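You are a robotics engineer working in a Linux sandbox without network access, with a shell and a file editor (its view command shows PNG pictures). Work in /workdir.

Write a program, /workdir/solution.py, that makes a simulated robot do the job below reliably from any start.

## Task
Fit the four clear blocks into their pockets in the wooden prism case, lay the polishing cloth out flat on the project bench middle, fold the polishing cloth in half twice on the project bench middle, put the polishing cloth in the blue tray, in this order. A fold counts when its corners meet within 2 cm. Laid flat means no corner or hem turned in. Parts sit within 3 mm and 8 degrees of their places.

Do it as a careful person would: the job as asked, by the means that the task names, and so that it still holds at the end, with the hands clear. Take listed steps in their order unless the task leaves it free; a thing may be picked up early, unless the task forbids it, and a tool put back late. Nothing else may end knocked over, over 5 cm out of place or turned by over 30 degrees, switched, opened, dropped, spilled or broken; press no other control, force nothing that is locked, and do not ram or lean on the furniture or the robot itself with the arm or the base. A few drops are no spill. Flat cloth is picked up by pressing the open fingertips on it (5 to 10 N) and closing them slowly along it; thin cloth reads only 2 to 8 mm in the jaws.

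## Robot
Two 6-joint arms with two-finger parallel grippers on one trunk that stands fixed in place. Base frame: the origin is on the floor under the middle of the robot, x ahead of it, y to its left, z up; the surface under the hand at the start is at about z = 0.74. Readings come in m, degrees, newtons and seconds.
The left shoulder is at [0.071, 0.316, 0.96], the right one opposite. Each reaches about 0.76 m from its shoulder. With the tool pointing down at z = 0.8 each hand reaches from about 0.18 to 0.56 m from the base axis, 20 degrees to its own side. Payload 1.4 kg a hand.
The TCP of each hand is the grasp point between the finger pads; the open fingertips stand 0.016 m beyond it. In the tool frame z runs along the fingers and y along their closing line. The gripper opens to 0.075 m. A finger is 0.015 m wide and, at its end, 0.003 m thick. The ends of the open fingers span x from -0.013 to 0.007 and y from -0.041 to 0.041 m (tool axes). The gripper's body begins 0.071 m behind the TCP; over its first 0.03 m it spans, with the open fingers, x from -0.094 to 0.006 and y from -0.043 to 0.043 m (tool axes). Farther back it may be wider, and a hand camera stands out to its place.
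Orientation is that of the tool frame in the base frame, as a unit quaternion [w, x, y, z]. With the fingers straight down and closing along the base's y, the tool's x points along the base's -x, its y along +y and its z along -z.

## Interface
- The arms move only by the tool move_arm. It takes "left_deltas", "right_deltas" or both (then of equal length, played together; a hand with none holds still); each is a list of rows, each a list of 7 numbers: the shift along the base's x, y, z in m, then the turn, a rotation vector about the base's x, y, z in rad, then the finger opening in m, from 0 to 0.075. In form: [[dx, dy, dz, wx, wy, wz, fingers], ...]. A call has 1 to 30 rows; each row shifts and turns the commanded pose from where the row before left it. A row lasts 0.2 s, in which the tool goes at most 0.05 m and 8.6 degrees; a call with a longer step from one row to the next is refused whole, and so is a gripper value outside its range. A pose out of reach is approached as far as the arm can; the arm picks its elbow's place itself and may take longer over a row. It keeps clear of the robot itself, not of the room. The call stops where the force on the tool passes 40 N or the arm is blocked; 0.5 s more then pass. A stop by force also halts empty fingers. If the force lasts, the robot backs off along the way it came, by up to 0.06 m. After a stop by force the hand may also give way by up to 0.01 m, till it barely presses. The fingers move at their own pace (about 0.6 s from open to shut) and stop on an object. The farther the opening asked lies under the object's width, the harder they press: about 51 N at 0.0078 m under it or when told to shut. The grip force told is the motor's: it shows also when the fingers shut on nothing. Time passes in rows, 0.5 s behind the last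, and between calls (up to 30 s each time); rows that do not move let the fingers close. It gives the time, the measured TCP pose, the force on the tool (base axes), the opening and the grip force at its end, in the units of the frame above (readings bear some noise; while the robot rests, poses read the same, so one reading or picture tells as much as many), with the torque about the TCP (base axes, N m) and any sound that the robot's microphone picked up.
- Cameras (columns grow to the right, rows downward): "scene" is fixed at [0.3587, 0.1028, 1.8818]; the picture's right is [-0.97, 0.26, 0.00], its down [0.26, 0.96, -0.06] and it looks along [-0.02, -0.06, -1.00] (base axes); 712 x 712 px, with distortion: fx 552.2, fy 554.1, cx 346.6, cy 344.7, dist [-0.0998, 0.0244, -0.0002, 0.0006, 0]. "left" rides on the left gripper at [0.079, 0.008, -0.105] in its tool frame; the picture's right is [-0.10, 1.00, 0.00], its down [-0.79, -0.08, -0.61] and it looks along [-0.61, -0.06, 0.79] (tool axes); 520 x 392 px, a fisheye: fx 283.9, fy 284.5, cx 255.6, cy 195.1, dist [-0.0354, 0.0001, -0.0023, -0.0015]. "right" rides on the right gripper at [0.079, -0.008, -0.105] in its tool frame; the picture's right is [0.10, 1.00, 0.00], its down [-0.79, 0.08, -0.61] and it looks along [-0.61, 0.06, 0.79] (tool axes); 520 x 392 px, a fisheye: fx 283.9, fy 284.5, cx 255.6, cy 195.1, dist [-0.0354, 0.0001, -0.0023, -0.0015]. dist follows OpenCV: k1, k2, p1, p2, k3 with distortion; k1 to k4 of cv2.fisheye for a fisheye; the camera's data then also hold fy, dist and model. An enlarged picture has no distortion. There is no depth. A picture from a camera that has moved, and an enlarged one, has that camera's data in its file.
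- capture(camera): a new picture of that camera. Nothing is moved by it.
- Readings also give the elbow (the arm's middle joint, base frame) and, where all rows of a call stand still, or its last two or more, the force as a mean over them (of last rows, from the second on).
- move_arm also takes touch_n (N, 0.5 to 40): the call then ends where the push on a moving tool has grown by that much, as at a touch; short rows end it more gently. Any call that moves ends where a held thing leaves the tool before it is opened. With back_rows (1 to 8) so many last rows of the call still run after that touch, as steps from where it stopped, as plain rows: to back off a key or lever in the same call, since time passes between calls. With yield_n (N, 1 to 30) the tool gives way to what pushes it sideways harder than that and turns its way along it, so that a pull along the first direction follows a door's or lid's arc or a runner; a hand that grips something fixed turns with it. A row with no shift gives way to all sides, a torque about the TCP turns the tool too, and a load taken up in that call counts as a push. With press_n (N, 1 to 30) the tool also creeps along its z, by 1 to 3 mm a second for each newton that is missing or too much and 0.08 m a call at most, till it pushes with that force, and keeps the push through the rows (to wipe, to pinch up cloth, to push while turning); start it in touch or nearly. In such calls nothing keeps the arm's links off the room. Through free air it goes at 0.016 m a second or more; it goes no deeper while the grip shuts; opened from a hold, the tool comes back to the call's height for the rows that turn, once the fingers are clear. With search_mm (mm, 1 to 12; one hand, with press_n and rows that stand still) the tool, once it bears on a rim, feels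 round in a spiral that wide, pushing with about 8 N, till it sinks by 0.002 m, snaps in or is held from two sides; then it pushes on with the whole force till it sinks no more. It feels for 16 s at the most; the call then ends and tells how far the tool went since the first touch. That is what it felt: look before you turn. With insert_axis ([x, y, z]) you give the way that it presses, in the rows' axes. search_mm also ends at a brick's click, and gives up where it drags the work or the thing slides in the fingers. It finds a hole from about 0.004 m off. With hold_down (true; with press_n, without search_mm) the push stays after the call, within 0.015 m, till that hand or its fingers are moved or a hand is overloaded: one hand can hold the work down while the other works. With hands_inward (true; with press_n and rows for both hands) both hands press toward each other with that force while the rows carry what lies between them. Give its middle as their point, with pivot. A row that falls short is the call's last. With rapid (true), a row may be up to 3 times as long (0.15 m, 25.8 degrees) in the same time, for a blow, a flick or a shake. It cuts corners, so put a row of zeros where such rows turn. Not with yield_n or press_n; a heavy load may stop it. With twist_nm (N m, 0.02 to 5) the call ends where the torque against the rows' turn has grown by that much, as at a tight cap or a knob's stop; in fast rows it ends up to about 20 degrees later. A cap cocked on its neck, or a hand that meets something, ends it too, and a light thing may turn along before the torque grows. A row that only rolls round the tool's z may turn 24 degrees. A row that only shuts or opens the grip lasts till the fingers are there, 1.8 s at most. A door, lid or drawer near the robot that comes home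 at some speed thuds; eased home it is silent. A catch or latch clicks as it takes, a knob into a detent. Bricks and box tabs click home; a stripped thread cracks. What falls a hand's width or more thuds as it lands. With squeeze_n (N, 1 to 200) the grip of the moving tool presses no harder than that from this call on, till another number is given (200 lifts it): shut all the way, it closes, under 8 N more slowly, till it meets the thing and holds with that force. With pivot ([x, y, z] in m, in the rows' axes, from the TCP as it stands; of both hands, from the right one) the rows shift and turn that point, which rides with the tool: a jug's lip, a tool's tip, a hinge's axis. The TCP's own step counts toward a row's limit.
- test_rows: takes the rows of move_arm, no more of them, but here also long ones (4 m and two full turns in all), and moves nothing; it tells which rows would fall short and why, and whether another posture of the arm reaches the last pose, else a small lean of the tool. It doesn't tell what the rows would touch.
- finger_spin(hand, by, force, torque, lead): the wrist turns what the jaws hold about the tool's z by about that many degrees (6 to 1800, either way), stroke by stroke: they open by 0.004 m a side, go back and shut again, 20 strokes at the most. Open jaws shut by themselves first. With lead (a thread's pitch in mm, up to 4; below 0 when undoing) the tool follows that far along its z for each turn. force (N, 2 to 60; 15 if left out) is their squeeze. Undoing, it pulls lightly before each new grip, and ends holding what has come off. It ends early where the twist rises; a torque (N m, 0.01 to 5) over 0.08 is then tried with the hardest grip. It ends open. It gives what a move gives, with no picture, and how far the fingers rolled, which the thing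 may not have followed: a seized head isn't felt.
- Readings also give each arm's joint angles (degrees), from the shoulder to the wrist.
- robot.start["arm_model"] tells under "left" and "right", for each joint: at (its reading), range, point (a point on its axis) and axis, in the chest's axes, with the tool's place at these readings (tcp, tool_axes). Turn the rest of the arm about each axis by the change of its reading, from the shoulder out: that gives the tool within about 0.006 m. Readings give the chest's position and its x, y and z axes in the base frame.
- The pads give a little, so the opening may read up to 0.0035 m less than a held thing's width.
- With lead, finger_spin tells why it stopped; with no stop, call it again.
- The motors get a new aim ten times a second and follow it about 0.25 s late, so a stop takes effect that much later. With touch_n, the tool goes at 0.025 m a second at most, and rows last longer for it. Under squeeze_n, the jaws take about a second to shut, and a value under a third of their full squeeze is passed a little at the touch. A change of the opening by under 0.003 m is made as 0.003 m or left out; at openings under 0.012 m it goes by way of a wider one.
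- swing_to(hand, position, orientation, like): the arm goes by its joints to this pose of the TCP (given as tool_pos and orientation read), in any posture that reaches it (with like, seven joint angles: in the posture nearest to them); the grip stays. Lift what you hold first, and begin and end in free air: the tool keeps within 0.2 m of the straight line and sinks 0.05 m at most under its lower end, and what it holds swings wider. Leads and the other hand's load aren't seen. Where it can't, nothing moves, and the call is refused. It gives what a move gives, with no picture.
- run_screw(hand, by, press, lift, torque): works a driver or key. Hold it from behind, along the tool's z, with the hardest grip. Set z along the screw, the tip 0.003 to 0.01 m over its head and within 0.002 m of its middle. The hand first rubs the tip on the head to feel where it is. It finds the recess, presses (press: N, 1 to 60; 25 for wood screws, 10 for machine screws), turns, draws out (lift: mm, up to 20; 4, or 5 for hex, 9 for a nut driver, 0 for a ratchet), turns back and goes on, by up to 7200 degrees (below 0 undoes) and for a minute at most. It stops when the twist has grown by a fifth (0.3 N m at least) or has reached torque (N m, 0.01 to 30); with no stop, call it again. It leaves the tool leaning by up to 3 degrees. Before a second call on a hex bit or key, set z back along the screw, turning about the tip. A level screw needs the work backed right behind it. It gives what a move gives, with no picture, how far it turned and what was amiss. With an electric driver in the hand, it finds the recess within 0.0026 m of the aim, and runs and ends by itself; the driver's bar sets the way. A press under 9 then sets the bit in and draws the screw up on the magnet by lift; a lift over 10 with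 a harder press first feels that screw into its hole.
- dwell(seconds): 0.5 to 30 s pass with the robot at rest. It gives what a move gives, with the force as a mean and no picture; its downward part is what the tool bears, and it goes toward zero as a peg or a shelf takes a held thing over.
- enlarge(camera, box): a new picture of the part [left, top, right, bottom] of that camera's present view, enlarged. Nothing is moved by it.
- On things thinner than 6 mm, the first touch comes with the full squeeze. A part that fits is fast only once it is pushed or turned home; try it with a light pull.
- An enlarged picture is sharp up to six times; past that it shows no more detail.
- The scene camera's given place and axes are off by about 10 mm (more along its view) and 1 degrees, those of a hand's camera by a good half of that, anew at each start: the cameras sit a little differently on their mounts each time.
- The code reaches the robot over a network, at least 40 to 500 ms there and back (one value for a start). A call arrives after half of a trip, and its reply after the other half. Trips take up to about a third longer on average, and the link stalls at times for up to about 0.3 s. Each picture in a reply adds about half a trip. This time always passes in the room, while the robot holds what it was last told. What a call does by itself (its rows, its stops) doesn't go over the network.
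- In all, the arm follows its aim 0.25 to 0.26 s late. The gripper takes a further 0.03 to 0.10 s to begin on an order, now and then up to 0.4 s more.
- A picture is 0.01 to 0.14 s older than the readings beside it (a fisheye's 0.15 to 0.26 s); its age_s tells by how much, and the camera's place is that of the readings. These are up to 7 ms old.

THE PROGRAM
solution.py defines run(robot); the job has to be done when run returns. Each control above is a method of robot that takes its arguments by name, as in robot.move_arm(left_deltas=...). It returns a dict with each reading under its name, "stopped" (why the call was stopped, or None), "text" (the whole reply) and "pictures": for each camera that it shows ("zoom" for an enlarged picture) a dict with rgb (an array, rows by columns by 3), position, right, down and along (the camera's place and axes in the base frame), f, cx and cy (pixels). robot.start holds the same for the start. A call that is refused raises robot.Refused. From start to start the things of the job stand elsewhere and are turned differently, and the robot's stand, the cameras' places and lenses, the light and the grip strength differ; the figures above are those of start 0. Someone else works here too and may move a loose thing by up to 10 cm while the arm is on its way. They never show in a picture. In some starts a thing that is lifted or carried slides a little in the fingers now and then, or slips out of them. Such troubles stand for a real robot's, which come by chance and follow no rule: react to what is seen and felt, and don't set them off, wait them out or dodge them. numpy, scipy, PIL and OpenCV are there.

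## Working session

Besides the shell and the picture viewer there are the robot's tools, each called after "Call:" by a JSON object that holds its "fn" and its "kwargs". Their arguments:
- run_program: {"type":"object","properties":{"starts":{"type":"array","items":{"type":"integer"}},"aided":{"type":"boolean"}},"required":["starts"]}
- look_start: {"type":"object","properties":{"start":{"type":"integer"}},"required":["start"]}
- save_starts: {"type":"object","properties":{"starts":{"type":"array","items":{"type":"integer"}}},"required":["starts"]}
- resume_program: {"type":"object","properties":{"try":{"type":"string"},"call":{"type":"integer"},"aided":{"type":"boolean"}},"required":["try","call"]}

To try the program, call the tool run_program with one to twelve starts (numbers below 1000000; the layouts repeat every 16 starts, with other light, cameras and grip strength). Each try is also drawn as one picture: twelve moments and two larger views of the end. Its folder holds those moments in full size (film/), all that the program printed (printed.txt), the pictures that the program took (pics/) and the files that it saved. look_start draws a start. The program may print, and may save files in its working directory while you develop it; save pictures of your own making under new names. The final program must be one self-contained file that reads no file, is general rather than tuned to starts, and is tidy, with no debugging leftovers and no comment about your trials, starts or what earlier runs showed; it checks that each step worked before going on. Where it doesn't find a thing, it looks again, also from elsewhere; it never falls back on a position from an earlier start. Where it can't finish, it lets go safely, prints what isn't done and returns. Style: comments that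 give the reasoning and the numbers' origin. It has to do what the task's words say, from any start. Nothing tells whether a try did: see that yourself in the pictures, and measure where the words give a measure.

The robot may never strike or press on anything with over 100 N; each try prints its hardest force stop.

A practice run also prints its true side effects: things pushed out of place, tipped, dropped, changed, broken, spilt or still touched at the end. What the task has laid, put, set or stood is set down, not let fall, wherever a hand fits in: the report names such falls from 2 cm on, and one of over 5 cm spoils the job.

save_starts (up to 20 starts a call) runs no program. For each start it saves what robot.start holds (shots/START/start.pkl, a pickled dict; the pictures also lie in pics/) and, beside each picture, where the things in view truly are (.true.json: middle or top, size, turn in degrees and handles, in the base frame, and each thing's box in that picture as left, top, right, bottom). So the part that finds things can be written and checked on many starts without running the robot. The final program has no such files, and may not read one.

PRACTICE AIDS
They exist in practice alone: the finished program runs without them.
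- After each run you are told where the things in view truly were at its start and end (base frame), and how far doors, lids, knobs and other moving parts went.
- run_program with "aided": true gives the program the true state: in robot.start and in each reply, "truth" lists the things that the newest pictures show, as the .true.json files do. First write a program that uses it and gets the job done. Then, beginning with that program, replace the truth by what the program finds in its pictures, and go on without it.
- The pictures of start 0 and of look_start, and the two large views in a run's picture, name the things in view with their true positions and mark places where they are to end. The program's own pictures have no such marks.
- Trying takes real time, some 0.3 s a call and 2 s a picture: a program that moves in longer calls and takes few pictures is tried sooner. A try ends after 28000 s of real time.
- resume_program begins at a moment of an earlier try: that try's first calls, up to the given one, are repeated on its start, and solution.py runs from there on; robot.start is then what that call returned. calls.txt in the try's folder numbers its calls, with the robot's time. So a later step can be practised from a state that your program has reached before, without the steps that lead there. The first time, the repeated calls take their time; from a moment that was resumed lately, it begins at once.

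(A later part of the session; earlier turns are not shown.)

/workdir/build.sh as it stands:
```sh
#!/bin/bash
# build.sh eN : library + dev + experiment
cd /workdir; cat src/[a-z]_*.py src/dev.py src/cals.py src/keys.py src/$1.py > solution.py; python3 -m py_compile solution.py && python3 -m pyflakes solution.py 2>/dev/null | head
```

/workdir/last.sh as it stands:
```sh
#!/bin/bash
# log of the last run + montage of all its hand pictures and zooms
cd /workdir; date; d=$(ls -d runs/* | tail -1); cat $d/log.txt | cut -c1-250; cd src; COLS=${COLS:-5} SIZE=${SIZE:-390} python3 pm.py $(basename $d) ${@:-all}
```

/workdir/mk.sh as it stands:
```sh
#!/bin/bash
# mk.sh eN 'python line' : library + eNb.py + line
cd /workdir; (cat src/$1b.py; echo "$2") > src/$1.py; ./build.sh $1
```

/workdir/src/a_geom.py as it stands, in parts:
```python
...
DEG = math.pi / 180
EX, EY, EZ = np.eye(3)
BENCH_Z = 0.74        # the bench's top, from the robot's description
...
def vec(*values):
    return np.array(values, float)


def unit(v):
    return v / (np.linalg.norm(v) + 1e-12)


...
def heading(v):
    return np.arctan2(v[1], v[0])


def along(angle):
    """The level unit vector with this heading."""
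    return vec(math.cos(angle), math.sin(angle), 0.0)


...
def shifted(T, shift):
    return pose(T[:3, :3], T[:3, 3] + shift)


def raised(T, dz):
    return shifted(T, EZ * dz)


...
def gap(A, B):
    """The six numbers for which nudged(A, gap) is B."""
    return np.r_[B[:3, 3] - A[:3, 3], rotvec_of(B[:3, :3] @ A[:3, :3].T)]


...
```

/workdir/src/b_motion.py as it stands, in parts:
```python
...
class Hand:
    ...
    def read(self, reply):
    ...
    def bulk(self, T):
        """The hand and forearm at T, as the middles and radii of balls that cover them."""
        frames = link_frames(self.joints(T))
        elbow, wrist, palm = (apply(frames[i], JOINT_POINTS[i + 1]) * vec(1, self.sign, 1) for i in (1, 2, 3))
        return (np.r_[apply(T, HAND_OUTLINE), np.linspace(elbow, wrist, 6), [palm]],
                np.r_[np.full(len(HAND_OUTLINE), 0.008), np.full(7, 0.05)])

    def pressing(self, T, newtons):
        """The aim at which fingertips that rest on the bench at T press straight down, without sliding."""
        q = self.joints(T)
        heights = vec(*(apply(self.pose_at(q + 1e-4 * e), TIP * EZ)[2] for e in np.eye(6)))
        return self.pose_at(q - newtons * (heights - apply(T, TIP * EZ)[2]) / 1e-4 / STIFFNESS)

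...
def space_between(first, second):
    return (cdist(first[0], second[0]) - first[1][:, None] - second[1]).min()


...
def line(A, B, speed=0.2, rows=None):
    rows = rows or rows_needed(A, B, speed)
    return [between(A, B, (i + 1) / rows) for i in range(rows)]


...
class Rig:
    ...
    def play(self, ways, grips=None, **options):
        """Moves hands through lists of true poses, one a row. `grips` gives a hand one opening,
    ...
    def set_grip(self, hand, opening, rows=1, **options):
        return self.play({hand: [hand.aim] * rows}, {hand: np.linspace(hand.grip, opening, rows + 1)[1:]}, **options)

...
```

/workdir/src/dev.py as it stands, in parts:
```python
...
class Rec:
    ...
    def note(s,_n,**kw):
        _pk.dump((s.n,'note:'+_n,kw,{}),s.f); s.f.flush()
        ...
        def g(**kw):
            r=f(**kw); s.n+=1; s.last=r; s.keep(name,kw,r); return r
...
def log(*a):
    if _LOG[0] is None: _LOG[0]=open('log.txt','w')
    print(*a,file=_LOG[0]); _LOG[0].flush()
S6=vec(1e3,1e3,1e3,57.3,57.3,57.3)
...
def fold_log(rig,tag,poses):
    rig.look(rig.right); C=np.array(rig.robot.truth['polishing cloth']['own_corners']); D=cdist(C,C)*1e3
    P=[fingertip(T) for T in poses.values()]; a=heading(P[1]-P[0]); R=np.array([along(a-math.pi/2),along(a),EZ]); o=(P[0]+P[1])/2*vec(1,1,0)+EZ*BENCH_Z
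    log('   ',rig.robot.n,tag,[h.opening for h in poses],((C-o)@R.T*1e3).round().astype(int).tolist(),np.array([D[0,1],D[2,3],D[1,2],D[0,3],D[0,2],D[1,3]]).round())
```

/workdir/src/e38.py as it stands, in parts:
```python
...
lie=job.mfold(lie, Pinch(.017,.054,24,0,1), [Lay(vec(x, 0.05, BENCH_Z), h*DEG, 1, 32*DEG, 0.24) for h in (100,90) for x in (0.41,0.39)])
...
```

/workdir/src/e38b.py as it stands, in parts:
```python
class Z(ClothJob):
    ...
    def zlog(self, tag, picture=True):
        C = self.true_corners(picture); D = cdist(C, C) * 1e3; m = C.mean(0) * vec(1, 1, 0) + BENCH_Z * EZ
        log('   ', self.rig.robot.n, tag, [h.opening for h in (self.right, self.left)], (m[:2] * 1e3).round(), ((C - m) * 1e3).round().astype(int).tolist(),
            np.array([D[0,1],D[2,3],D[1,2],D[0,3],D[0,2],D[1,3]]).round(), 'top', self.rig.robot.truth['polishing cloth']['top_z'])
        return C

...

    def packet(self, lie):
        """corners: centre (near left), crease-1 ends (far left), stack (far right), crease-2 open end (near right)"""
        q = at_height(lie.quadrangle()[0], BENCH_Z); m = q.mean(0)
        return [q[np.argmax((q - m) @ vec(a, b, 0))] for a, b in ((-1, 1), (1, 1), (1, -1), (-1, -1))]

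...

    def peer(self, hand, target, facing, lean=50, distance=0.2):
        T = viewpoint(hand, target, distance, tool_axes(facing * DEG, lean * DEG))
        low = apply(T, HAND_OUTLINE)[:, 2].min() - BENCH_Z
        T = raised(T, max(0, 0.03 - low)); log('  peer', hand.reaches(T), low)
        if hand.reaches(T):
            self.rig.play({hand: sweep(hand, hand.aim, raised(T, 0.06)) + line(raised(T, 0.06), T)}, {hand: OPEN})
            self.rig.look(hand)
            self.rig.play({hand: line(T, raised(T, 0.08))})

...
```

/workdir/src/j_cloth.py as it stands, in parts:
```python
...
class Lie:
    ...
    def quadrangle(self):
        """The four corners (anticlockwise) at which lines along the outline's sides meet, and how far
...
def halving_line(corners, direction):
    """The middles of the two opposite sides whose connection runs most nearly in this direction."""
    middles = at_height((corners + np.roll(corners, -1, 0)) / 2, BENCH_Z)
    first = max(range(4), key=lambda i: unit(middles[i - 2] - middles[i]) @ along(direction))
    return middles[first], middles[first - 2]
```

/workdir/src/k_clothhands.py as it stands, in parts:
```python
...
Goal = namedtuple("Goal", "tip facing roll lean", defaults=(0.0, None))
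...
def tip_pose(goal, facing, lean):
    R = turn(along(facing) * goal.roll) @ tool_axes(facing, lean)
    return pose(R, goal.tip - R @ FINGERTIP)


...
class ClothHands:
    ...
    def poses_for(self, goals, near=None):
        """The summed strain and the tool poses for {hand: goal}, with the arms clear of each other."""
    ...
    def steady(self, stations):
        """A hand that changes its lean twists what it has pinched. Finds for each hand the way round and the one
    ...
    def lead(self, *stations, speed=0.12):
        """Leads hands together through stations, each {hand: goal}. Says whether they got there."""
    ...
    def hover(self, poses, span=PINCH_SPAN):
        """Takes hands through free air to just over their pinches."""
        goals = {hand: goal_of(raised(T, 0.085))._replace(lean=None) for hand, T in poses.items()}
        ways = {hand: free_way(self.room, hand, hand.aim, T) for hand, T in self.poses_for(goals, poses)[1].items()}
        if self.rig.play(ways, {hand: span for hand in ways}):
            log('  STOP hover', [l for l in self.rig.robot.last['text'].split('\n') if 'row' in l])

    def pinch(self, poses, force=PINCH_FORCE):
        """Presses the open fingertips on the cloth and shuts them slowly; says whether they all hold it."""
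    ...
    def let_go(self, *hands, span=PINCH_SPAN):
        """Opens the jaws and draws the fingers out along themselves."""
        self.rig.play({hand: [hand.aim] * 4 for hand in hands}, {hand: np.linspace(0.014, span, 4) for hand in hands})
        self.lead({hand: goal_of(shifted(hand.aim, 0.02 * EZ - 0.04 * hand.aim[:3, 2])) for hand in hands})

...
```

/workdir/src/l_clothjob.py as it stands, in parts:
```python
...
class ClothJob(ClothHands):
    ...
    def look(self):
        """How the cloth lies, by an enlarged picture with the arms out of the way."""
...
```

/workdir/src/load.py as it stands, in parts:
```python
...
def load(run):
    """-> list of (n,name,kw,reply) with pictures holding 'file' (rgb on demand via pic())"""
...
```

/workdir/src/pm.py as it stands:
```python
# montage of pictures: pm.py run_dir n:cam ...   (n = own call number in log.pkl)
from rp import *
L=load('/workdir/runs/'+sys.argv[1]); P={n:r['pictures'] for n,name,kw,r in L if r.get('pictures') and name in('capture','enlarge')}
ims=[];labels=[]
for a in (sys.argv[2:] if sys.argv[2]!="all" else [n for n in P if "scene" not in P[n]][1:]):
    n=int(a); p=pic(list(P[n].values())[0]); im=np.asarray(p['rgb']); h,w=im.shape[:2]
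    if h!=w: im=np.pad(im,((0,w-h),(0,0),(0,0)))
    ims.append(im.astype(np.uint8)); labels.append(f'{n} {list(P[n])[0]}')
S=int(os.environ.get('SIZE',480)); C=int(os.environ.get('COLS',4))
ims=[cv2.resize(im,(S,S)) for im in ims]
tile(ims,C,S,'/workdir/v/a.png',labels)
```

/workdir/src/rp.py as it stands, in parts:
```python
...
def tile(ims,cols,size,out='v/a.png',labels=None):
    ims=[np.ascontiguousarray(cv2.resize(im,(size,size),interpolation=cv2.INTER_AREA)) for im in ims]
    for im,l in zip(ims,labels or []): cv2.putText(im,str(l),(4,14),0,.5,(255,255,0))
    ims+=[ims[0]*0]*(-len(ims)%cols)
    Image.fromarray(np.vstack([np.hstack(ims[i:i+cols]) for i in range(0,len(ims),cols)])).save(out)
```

View /workdir/v/a.png

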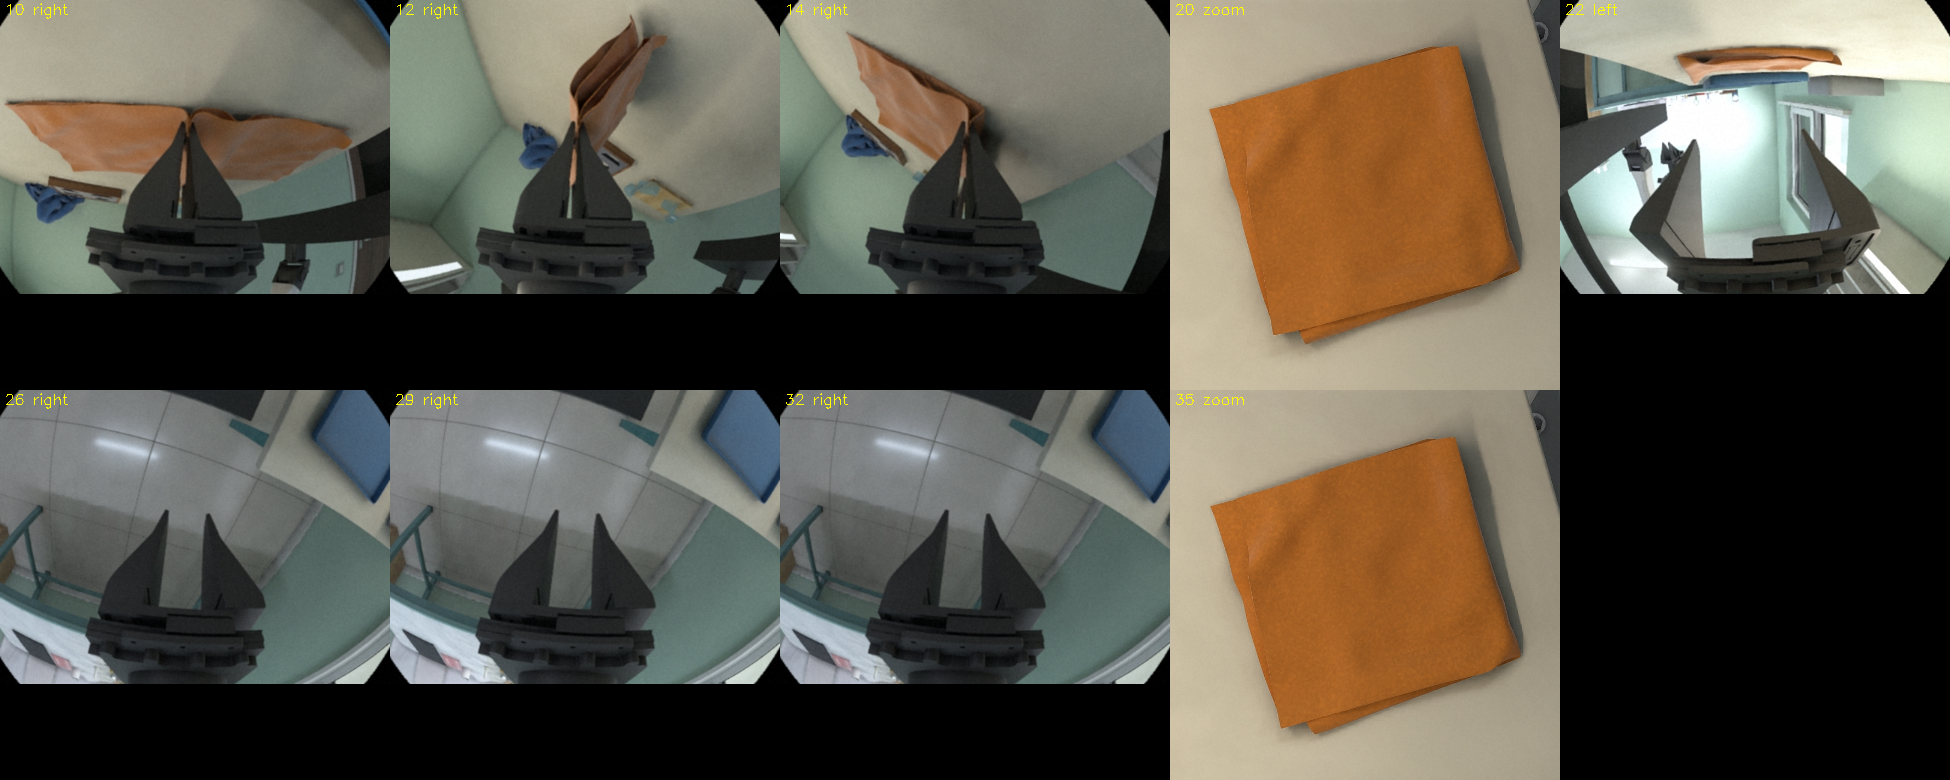

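```bash
cd /workdir; tail -5 runs/052_start0/calls.txt; head -3 runs/052_start0/calls.txt; ./mk.sh e38 'ACT="""
c,e,k,o=job.packet(lie); u=unit(k-o+e-c); v=unit(k-e+o-c); f=heading(u); log(c,e,k,o)
job.stroke(L,[c+u*0.05+v*0.02],f-math.pi/2,0.06,7,hold=True)
job.stroke(R,[k+u*0.015-v*0.045,k-u*0.014-v*0.045],f,0.05,2,height=0.001); job.zlog("pat u 14")
job.stroke(R,[k+u*0.015-v*0.045,k-u*0.026-v*0.045],f,0.05,2,height=0.001); job.zlog("pat u 26")
job.stroke(R,[k+v*0.015-u*0.06,k-v*0.016-u*0.06],f-math.pi/2,0.05,2,height=0.001); job.zlog("pat v 16")
rig.play({L:line(L.aim,raised(L.aim,0.08))})
place.park()
job.tag="fold2"; job.look()
"""'
```

```text
138 390.6 s move_arm
139 390.7 s capture
140 396.3 s move_arm
141 396.5 s capture
142 396.9 s enlarge
1 5.3 s move_arm
2 10.2 s move_arm
3 10.4 s capture
```

Call:
{"fn": "resume_program", "kwargs": {"try": "052_start0", "call": 142, "aided": true}}

```text
start 0: the program ran to its end; ended at 433 s after 24 calls; force stops 0; side effects: none; picture: runs/053_start0/film.png
truly, at the start (base frame, m): wooden prism case middle [0.608, 0.378, 0.75], turned 172.0 degrees; triangular prism middle [0.346, 0.395, 0.765], turned -70.0 degrees; half-round block middle [0.266, 0.523, 0.754], turned -86.0 degrees; oblong block middle [0.436, 0.367, 0.765], turned -126.0 degrees; round block middle [0.458, 0.475, 0.759], turned -96.0 degrees; polishing cloth middle [0.446, 0.063, 0.764], its own corners [[0.435, 0.18, 0.741], [0.477, 0.101, 0.741], [0.435, -0.082, 0.741], [0.411, 0.116, 0.776]], 17% lying open; cloth tray top [0.451, -0.242, 0.744], turned -96.0 degrees; prism board middle [0.369, 0.438, 0.746], turned -90.0 degrees; blue tray middle [0.451, -0.242, 0.752], turned -96.0 degrees
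truly, at the end (base frame, m): wooden prism case middle [0.608, 0.378, 0.75], turned 172.0 degrees; triangular prism middle [0.346, 0.395, 0.765], turned -70.0 degrees; half-round block middle [0.266, 0.523, 0.754], turned -86.0 degrees; oblong block middle [0.436, 0.367, 0.765], turned -126.0 degrees; round block middle [0.458, 0.475, 0.759], turned -96.0 degrees; polishing cloth middle [0.397, 0.051, 0.744], its own corners [[0.474, -0.027, 0.741], [0.487, -0.015, 0.741], [0.496, -0.032, 0.741], [0.477, -0.033, 0.743]], 27% lying open; project bench middle top [0.49, 0.108, 0.74], turned -90.0 degrees; cloth tray top [0.452, -0.286, 0.744], turned -97.0 degrees; prism board middle [0.369, 0.438, 0.746], turned -90.0 degrees
```

```bash
cd /workdir; ./last.sh
```

```text
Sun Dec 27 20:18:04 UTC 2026
4 == turned share 0.27 quad [175. 185. 183. 180.] flaw 12 open 0.27 top 0.762 mid [ 0.484 -0.028] d01,23,12,03,02,13 [17. 19. 19.  7. 23. 20.] C [[-10, 0, 0], [4, 11, 0], [13, -6, 0], [-7, -6, 2]] 
offset [ 0.0202 -0.0034  0.    ]
[0.318  0.1379 0.74  ] [0.4981 0.1508 0.74  ] [ 0.5047 -0.0316  0.74  ] [ 0.3201 -0.0368  0.74  ]
  stroke left 0.0 None
  STOP hover ['right hand out of reach, approached as far as the arm can: row 15 (row 15: the arm would meet the other arm; short by 0.005 m and 0.0 degrees)']
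  stroke right 0.1 out of reach
    10 pat u 14 [0.0504, 0.0601] [504. -31.] [[-10, 0, 1], [3, 11, 1], [13, -6, 1], [-7, -6, 3]] [17. 19. 19.  7. 23. 20.] top 0.759
  stroke right 0.1 out of reach
    13 pat u 26 [0.0504, 0.0601] [504. -31.] [[-10, 0, 1], [3, 11, 1], [13, -6, 1], [-7, -6, 3]] [17. 19. 19.  7. 23. 20.] top 0.759
  stroke right 0.0 out of reach
    16 pat v 16 [0.0504, 0.0601] [504. -31.] [[-10, 0, 1], [3, 11, 1], [13, -6, 1], [-7, -6, 3]] [17. 19. 19.  7. 23. 20.] top 0.759
20 == fold2 share 0.27 quad [173. 187. 183. 180.] flaw 13 open 0.27 top 0.759 mid [ 0.483 -0.027] d01,23,12,03,02,13 [18. 19. 19.  7. 23. 21.] C [[-9, 0, 0], [4, 12, 0], [13, -5, 0], [-6, -6, 2]] 
end 20 88.17560935020447
```

View /workdir/v/a.png

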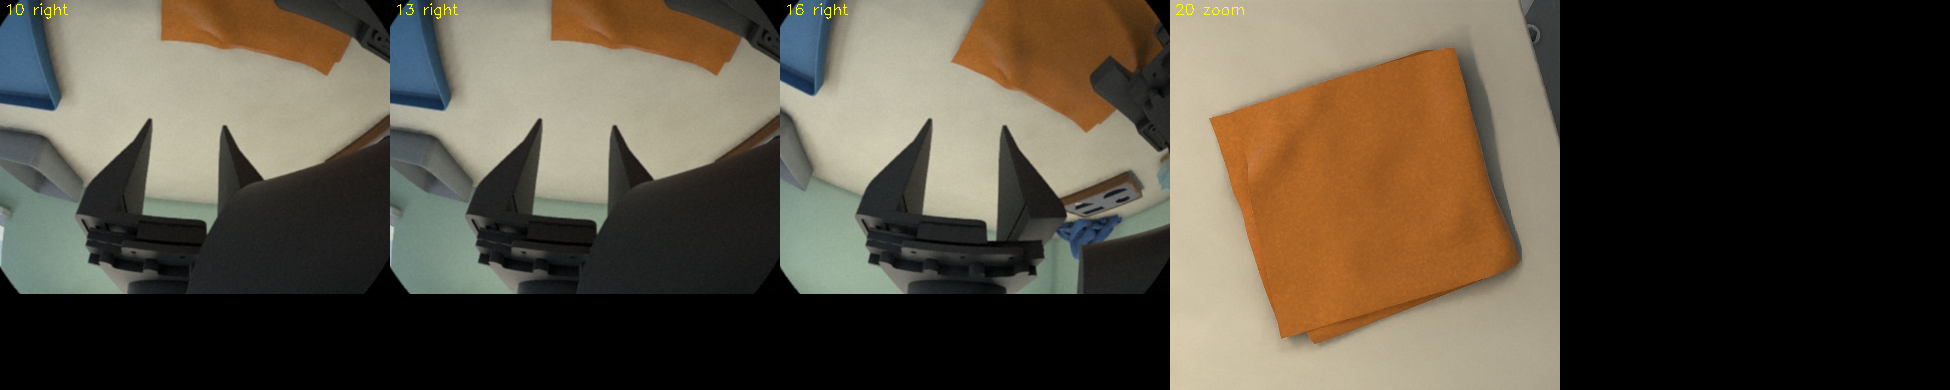

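```bash
cd /workdir; python3 - <<'EOF'
s=open('src/e38b.py').read()
s=s.replace("    def peer(self", '''    def duo(self, pinner, pin, pin_facing, pin_span, hand, strokes, tag, pin_force=7):
        """strokes: (name, points, facing, opening, force, height)"""
        self.facing_play = 10 * DEG
        stations = [{pinner: Goal(pin + 0.008 * EZ, pin_facing), hand: Goal(p + EZ * h, facing)} for _, points, facing, _, _, h in strokes for p in points]
        strain, st = self.steady(stations)
        poses = [{h: tip_pose(g, g.facing, g.lean) for h, g in s.items()} for s in st]
        log('  duo', round(strain, 1), [(round(g.facing / DEG), round(g.lean / DEG)) for g in st[0].values()], space_between(*(h.bulk(T) for h, T in poses[0].items())))
        P = poses[0][pinner]
        self.hover(poses[0], pin_span)
        self.rig.play({pinner: line(pinner.aim, raised(P, 0.02), 0.15) + line(raised(P, 0.02), P, rows=2) + line(P, pinner.pressing(P, pin_force), rows=3)})
        for name, points, facing, opening, force, h in strokes:
            Ts, poses = [p[hand] for p in poses[:len(points)]], poses[len(points):]
            self.rig.robot.note('pair', G=Ts + [P])
            steps = [Ts[0]]
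            for T in Ts[1:]: steps += line(steps[-1], T, 0.04)
            pressed = [hand.pressing(T, force) for T in steps]
            jaws = np.broadcast_to(opening, 2)
            way = line(hand.aim, raised(Ts[0], 0.025), 0.15) + line(raised(Ts[0], 0.025), Ts[0], rows=3) + line(Ts[0], pressed[0], rows=3)
            stop = self.rig.play({hand: way}, {hand: jaws[0]})
            way = pressed[1:] + pressed[-1:] * 2
            if jaws[0] != jaws[1]: way = way + way[-1:] * 4
            stop2 = self.rig.play({hand: way}, {hand: np.linspace(*jaws, len(way))})
            log('  stroke', stop, stop2, (gap(steps[-1], hand.at) * S6).round(1), hand.force); self.zlog(name + ' in')
            if jaws[0] > jaws[1]: self.rig.set_grip(hand, jaws[0], rows=2)
            back = shifted(steps[-1], unit(points[0] - points[-1]) * 0.006 * (h < 0.004))
            self.rig.play({hand: [back] + line(back, raised(back, 0.04), rows=4)}); self.zlog(name)
        self.rig.play({h: line(h.aim, raised(h.aim, 0.08)) for h in (pinner, hand)}); self.zlog('free')

    def peer(self''')
open('src/e38b.py','w').write(s)
EOF
./mk.sh e38 'ACT="""
c,e,k,o=job.packet(lie); u=unit(k-o+e-c); v=unit(k-e+o-c); f=heading(u); log(c,e,k,o)
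job.duo(L,c+u*0.05+v*0.02,f+math.pi/2,0.06,R,[("pat u 12",[k+u*0.015-v*0.04,k-u*0.012-v*0.04],f,0.05,2,0.001),("pat u 24",[k+u*0.01-v*0.04,k-u*0.024-v*0.04],f,0.05,2,0.001)],"")
job.duo(L,c+u*0.05+v*0.02,f+math.pi/2,0.06,R,[("pat v 16",[k+v*0.015-u*0.055,k-v*0.016-u*0.055],f+math.pi/2,0.05,2,0.001)],"")
place.park()
job.tag="fold2"; job.look()
"""'
```

```text
(no output)
```

Call:
{"fn": "resume_program", "kwargs": {"try": "052_start0", "call": 142, "aided": true}}

```text
start 0: the program ran to its end; ended at 449 s after 35 calls; force stops 0; side effects: none; picture: runs/054_start0/film.png
truly, at the start (base frame, m): wooden prism case middle [0.608, 0.378, 0.75], turned 172.0 degrees; triangular prism middle [0.346, 0.395, 0.765], turned -70.0 degrees; half-round block middle [0.266, 0.523, 0.754], turned -86.0 degrees; oblong block middle [0.436, 0.367, 0.765], turned -126.0 degrees; round block middle [0.458, 0.475, 0.759], turned -96.0 degrees; polishing cloth middle [0.446, 0.063, 0.764], its own corners [[0.435, 0.18, 0.741], [0.477, 0.101, 0.741], [0.435, -0.082, 0.741], [0.411, 0.116, 0.776]], 17% lying open; cloth tray top [0.451, -0.242, 0.744], turned -96.0 degrees; prism board middle [0.369, 0.438, 0.746], turned -90.0 degrees; blue tray middle [0.451, -0.242, 0.752], turned -96.0 degrees
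truly, at the end (base frame, m): wooden prism case middle [0.608, 0.378, 0.75], turned 172.0 degrees; triangular prism middle [0.346, 0.395, 0.765], turned -70.0 degrees; half-round block middle [0.266, 0.523, 0.754], turned -86.0 degrees; oblong block middle [0.436, 0.367, 0.765], turned -126.0 degrees; round block middle [0.458, 0.475, 0.759], turned -96.0 degrees; polishing cloth middle [0.391, 0.057, 0.744], its own corners [[0.468, -0.022, 0.741], [0.482, -0.01, 0.741], [0.488, -0.028, 0.741], [0.467, -0.027, 0.744]], 27% lying open; project bench middle top [0.49, 0.108, 0.74], turned -90.0 degrees; cloth tray top [0.452, -0.286, 0.744], turned -97.0 degrees; prism board middle [0.369, 0.438, 0.746], turned -90.0 degrees
```

```bash
cd /workdir; ./last.sh
```

```text
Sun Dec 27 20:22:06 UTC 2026
4 == turned share 0.27 quad [175. 185. 183. 180.] flaw 12 open 0.27 top 0.762 mid [ 0.484 -0.028] d01,23,12,03,02,13 [17. 19. 19.  7. 23. 20.] C [[-10, 0, 0], [4, 11, 0], [13, -6, 0], [-7, -6, 2]] 
offset [ 0.0202 -0.0032  0.    ]
[0.318  0.1379 0.74  ] [0.4981 0.1509 0.74  ] [ 0.5047 -0.0315  0.74  ] [ 0.3201 -0.0367  0.74  ]
  duo 2.2 [(273, 35), (3, 20)] 0.04636457968060976
  stroke None None [ 8.9  1.7  0.5  0.4 -2.1 -0.3] [3.99 1.86 0.93]
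    10 pat u 12 in [0.0504, 0.0601] [501. -28.] [[-9, 0, 1], [5, 11, 1], [11, -6, 1], [-7, -6, 5]] [18. 18. 18.  7. 21. 21.] top 0.758
    12 pat u 12 [0.0504, 0.0601] [501. -29.] [[-9, 0, 1], [5, 12, 1], [12, -6, 3], [-8, -6, 4]] [18. 20. 19.  7. 22. 22.] top 0.757
  stroke None None [10.7  0.   0.4  0.2 -2.2 -0.8] [3.24 1.63 0.88]
    15 pat u 24 in [0.0504, 0.0601] [497. -29.] [[-5, 0, 1], [8, 13, 2], [4, -7, 1], [-7, -6, 11]] [18. 15. 20. 12. 11. 26.] top 0.758
    17 pat u 24 [0.0504, 0.0601] [499. -29.] [[-8, 0, 1], [6, 12, 1], [12, -6, 1], [-9, -5, 4]] [18. 21. 19.  6. 21. 23.] top 0.758
    19 free [0.0504, 0.0601] [499. -29.] [[-8, -1, 1], [6, 12, 1], [12, -6, 1], [-9, -4, 4]] [18. 21. 19.  5. 21. 22.] top 0.758
  duo 0.6 [(273, 30), (93, 35)] 0.08664779279806595
  stroke None None [  0.3 -25.8   2.   -4.5   2.1  -3.1] [-3.79 -7.2   8.45]
    24 pat v 16 in [0.0501, 0.0601] [497. -28.] [[-8, -1, 1], [6, 12, 1], [12, -6, 1], [-9, -5, 4]] [18. 21. 19.  5. 21. 22.] top 0.757
    26 pat v 16 [0.0504, 0.0601] [497. -28.] [[-8, -1, 1], [6, 12, 1], [12, -6, 1], [-9, -5, 4]] [18. 21. 19.  5. 21. 22.] top 0.757
    28 free [0.0504, 0.0601] [496. -25.] [[-8, 0, 1], [6, 12, 1], [12, -6, 1], [-9, -5, 4]] [18. 21. 19.  6. 21. 23.] top 0.757
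31 == fold2 share 0.27 quad [174. 187. 183. 181.] flaw 13 open 0.27 top 0.757 mid [ 0.476 -0.022] d01,23,12,03,02,13 [18. 21. 19.  6. 21. 23.] C [[-8, 0, -1], [6, 12, -1], [12, -6, -1], [-9, -5, 2]] 
end 31 158.35182213783264
```

View /workdir/v/a.png

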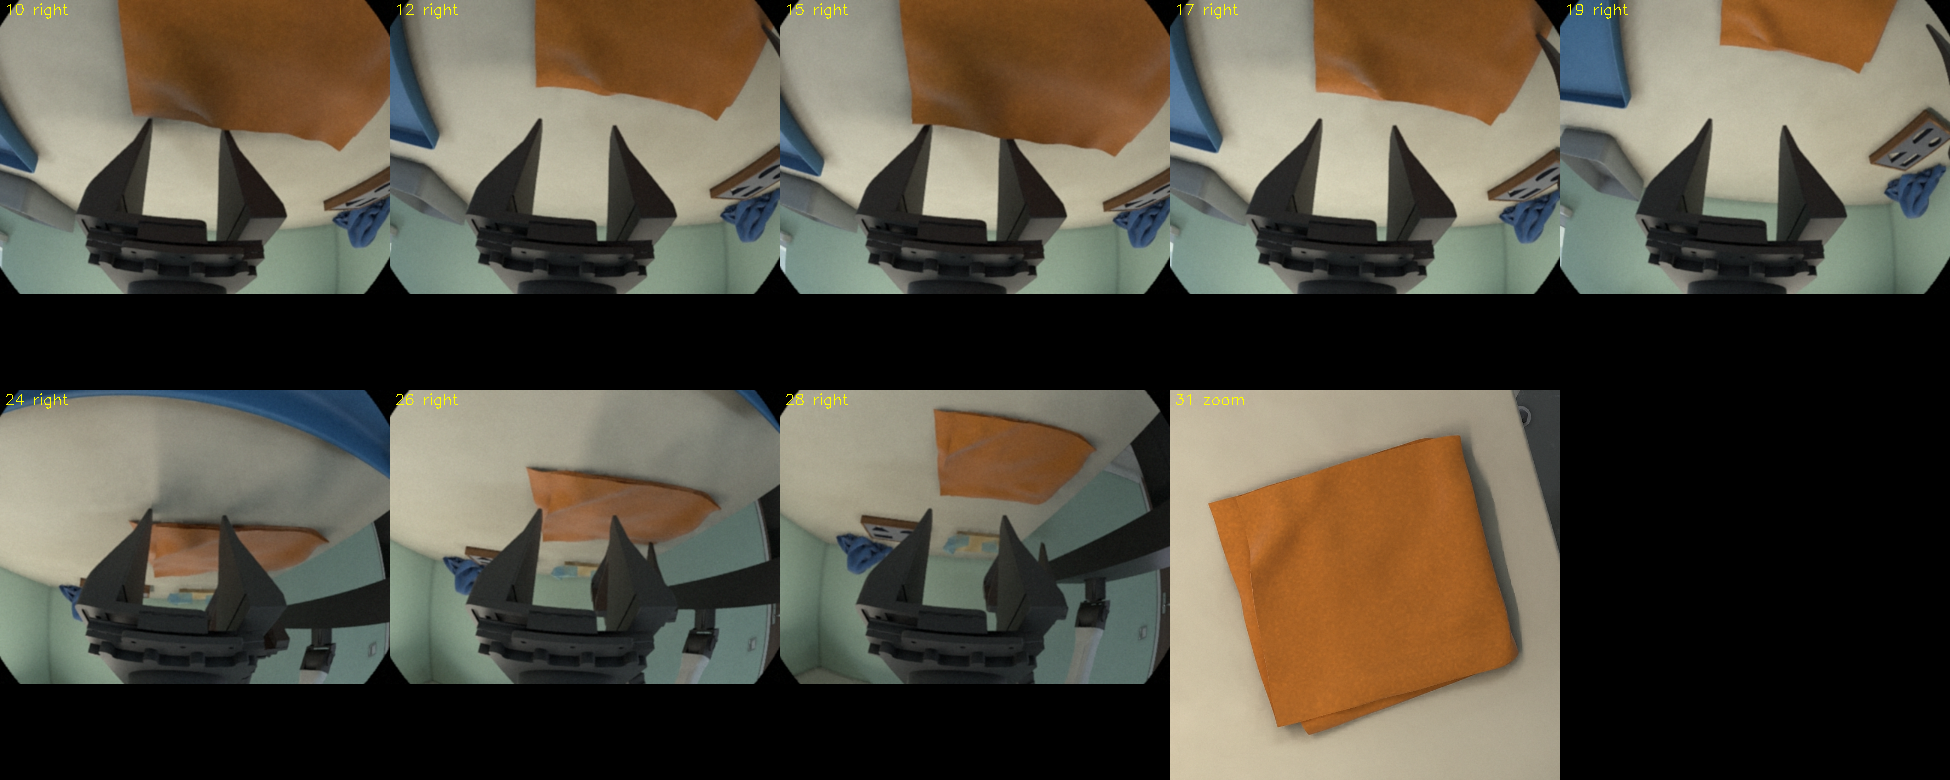

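```bash
cd /workdir
python3 - <<'EOF'
s=open('src/e38b.py').read()
s=s.replace("    def packet(self", '''    def landings(self, lie, pinch, y, plans, direction=105 * DEG, leans=(30, 35)):
        """plans: (name, way, [(x, z, roll)])"""
        ends = halving_line(lie.quadrangle()[0], direction); R, L = self.right, self.left
        middle, angle = (ends[0] + ends[1]) / 2, heading(ends[1] - ends[0]); span = np.linalg.norm(ends[1] - ends[0]) - 2 * pinch.inset
        def station(point, z, angle, roll):
            return {R: Goal(point + EZ * z - along(angle) * span / 2, angle, -roll * DEG, leans[0] * DEG), L: Goal(point + EZ * z + along(angle) * span / 2, angle + math.pi, roll * DEG, leans[1] * DEG)}
        self.facing_play = 8 * DEG
        poses = self.poses_for(station(middle, 0, angle, 0))[1]
        self.hover(poses, pinch.span)
        self.pinch(poses, pinch.force); fold_log(self.rig, 'up', poses)
        self.lead(station(middle, 0.07, angle, 0))
        for name, marks in plans:
            st = [station(vec(x, y, BENCH_Z), z, 90 * DEG, roll) for x, z, roll in marks]
            self.lead(*st); fold_log(self.rig, name, {h: h.aim for h in poses})
        self.let_go(*poses, span=0.026)
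        self.tag = 'fold2'
        return self.look()

    def packet(self''')
open('src/e38b.py','w').write(s)
EOF
./mk.sh e38 'ACT="""
def land(r0,r1,x1=0.33): return [(0.56,0.165,r0),(0.48,0.12,(r0+r1)/2),(x1+0.02,0.02,r1),(x1,0.008,r1)]
up=lambda r:[(0.46,0.17,r),(0.58,0.19,r)]
lie=job.landings(lie, Pinch(.017,.054,18,0,1), 0.03, [("hang0",[(0.5,0.19,0),(0.58,0.19,0)]),("down 0 0",land(0,0)),("hang0",up(0)),("down 0 40",land(0,40)),("hang40",up(40)),("down 40 45",land(40,45)),
 ("hang0",[(0.42,0.19,0),(0.34,0.19,0)]),("away",[(0.36,0.165,0),(0.43,0.12,0),(0.54,0.03,0),(0.55,0.015,0)]),("hang0",[(0.5,0.12,0),(0.5,0.19,0),(0.58,0.19,0)]),("down 0 40",land(0,40))])
"""'
```

```text
(no output)
```

Call:
{"fn": "resume_program", "kwargs": {"try": "046_start0", "call": 103, "aided": true}}

```text
start 0: the program ran to its end; ended at 408 s after 40 calls; force stops 0; side effects: none; picture: runs/055_start0/film.png
truly, at the start (base frame, m): wooden prism case middle [0.608, 0.378, 0.75], turned 172.0 degrees; triangular prism middle [0.346, 0.395, 0.765], turned -70.0 degrees; half-round block middle [0.266, 0.523, 0.754], turned -86.0 degrees; oblong block middle [0.436, 0.367, 0.765], turned -126.0 degrees; round block middle [0.458, 0.475, 0.759], turned -96.0 degrees; polishing cloth middle [0.446, 0.063, 0.764], its own corners [[0.435, 0.18, 0.741], [0.477, 0.101, 0.741], [0.435, -0.082, 0.741], [0.411, 0.116, 0.776]], 17% lying open; cloth tray top [0.451, -0.242, 0.744], turned -96.0 degrees; prism board middle [0.369, 0.438, 0.746], turned -90.0 degrees; blue tray middle [0.451, -0.242, 0.752], turned -96.0 degrees
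truly, at the end (base frame, m): wooden prism case middle [0.608, 0.378, 0.75], turned 172.0 degrees; triangular prism middle [0.346, 0.395, 0.765], turned -70.0 degrees; half-round block middle [0.266, 0.523, 0.754], turned -86.0 degrees; oblong block middle [0.436, 0.367, 0.765], turned -126.0 degrees; round block middle [0.458, 0.475, 0.759], turned -96.0 degrees; polishing cloth middle [0.405, 0.055, 0.749], its own corners [[0.476, -0.037, 0.741], [0.496, 0.02, 0.746], [0.537, 0.07, 0.768], [0.473, -0.049, 0.742]], 29% lying open; project bench middle top [0.49, 0.108, 0.74], turned -90.0 degrees; cloth tray top [0.452, -0.286, 0.744], turned -97.0 degrees; prism board middle [0.369, 0.438, 0.746], turned -90.0 degrees
```

```bash
cd /workdir; COLS=6 SIZE=320 ./last.sh
```

```text
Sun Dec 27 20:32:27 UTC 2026
4 == turned share 0.50 quad [173. 349. 174. 353.] flaw 4 open 0.49 top 0.755 mid [ 0.453 -0.04 ] d01,23,12,03,02,13 [ 13.  10. 345. 341. 351. 335.] C [[-173, -26, 8], [-166, -29, -3], [174, 28, -2], [164, 28, -1]] 
offset [ 0.0086 -0.0002  0.    ]
   miss [ 0.1 -0.8 -2.2 -0.2  0.1 -0.2]
   miss [-3.3  0.8 -1.4  0.   0.3 -0.2]
   7 right shut [-1.6 -3.5 -0.1 -1.6  0.  -0.5] F [-0.22 -0.4  21.07] 0.0089 36.3 [99. 30.]
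   7 left shut [-5.5  3.2 -2.8  1.5  1.   0.8] F [-0.95  1.25 21.97] 0.0028 23.1 [-81.  35.]
   up [0.0083, 0.0027]
    9 up [0.0083, 0.0027] [[-170, -70, 12], [-165, -75, 1], [152, -87, 3], [133, -87, 4]] [ 13.  18. 317. 304. 322. 298.]
    12 hang0 [0.0081, 0.0027] [[-49, -66, 32], [-28, -26, 7], [20, 54, 6], [-20, -67, 43]] [ 52. 133.  93.  31. 141.  55.]
    14 down 0 0 [0.0083, 0.0027] [[130, -74, 1], [159, -24, 17], [201, 40, 19], [140, -82, 1]] [ 60. 138.  77.  13. 136.  63.]
    16 hang0 [0.0081, 0.0027] [[-25, -66, 26], [-14, -12, 4], [25, 63, 2], [-16, -75, 42]] [ 59. 149.  85.  20. 140.  74.]
    18 down 0 40 [0.0083, 0.0027] [[146, -64, 1], [164, -5, 12], [196, 65, 20], [142, -77, 2]] [ 63. 153.  77.  14. 140.  76.]
    20 hang40 [0.0083, 0.0026] [[-31, -71, 27], [-28, -7, 1], [28, 70, 3], [-15, -84, 39]] [ 69. 164.  95.  24. 155.  87.]
    22 down 40 45 [0.0083, 0.0026] [[148, -62, 1], [164, 2, 19], [208, 48, 17], [143, -80, 2]] [ 68. 144.  64.  19. 126.  86.]
    24 hang0 [0.0082, 0.0026] [[-24, -69, 29], [-22, -1, 1], [49, 60, 2], [-13, -83, 42]] [ 74. 161.  94.  22. 151.  92.]
    26 away [0.0082, 0.0026] [[-170, -70, 3], [-180, -4, 1], [-127, 57, 1], [-147, -75, 1]] [ 67. 134.  81.  24. 134.  78.]
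    28 hang0 [0.0081, 0.0026] [[-16, -68, 26], [-25, -9, 1], [30, 68, 1], [4, -81, 41]] [ 65. 156.  95.  28. 146.  87.]
    30 down 0 40 [0.0083, 0.0026] [[146, -67, 1], [166, -10, 5], [207, 40, 29], [142, -80, 2]] [ 61. 139.  69.  14. 126.  74.]
36 == fold2 share 0.29 quad [178. 171. 209. 212.] flaw 36 open 0.29 top 0.776 mid [0.495 0.001] d01,23,12,03,02,13 [ 61. 138.  68.  12. 126.  73.] C [[-19, -38, -8], [1, 19, -3], [42, 69, 19], [-22, -50, -7]] 
end 36 441.0521938800812
```

View /workdir/v/a.png

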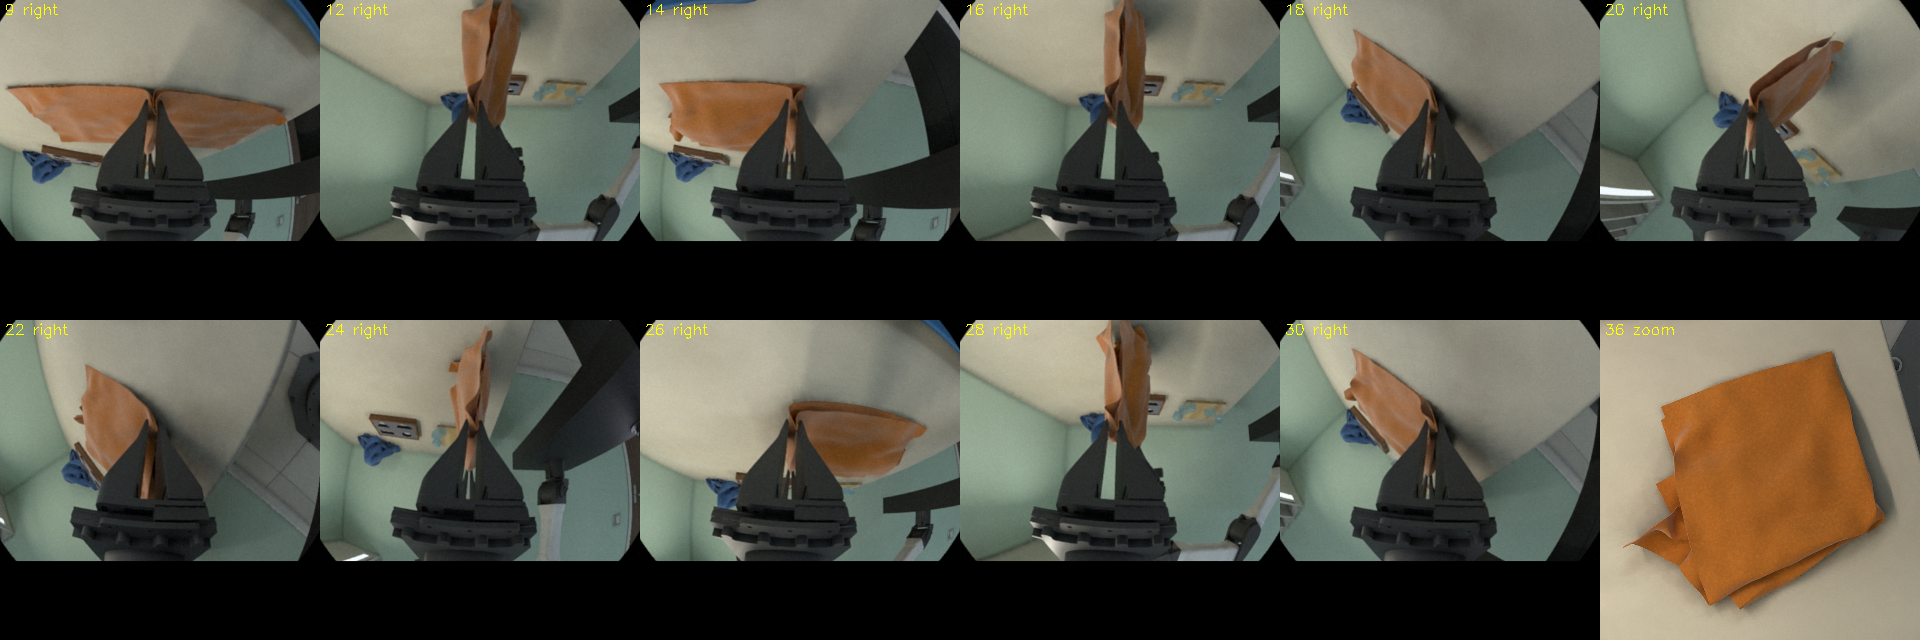

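```bash
cd /workdir/src; cat > z21.py <<'EOF'
from rp import *
ims=[];labels=[]
for a in sys.argv[1:]:
    run,n=a.split(':'); L=load('/workdir/runs/'+run); P={k:r['pictures'] for k,name,kw,r in L if r.get('pictures') and name in('capture','enlarge')}
    im=np.asarray(pic(list(P[int(n)].values())[0])['rgb']).astype(np.uint8)
    ims.append(cv2.resize(im[90:290,150:350],(600,600),interpolation=cv2.INTER_CUBIC)); labels.append(a)
tile(ims,3,600,'/workdir/v/a.png',labels)
EOF
python3 z21.py 055_start0:9 055_start0:12 052_start0:10 052_start0:12 046_start1:109 042_start0:55
```

```text
(no output)
```

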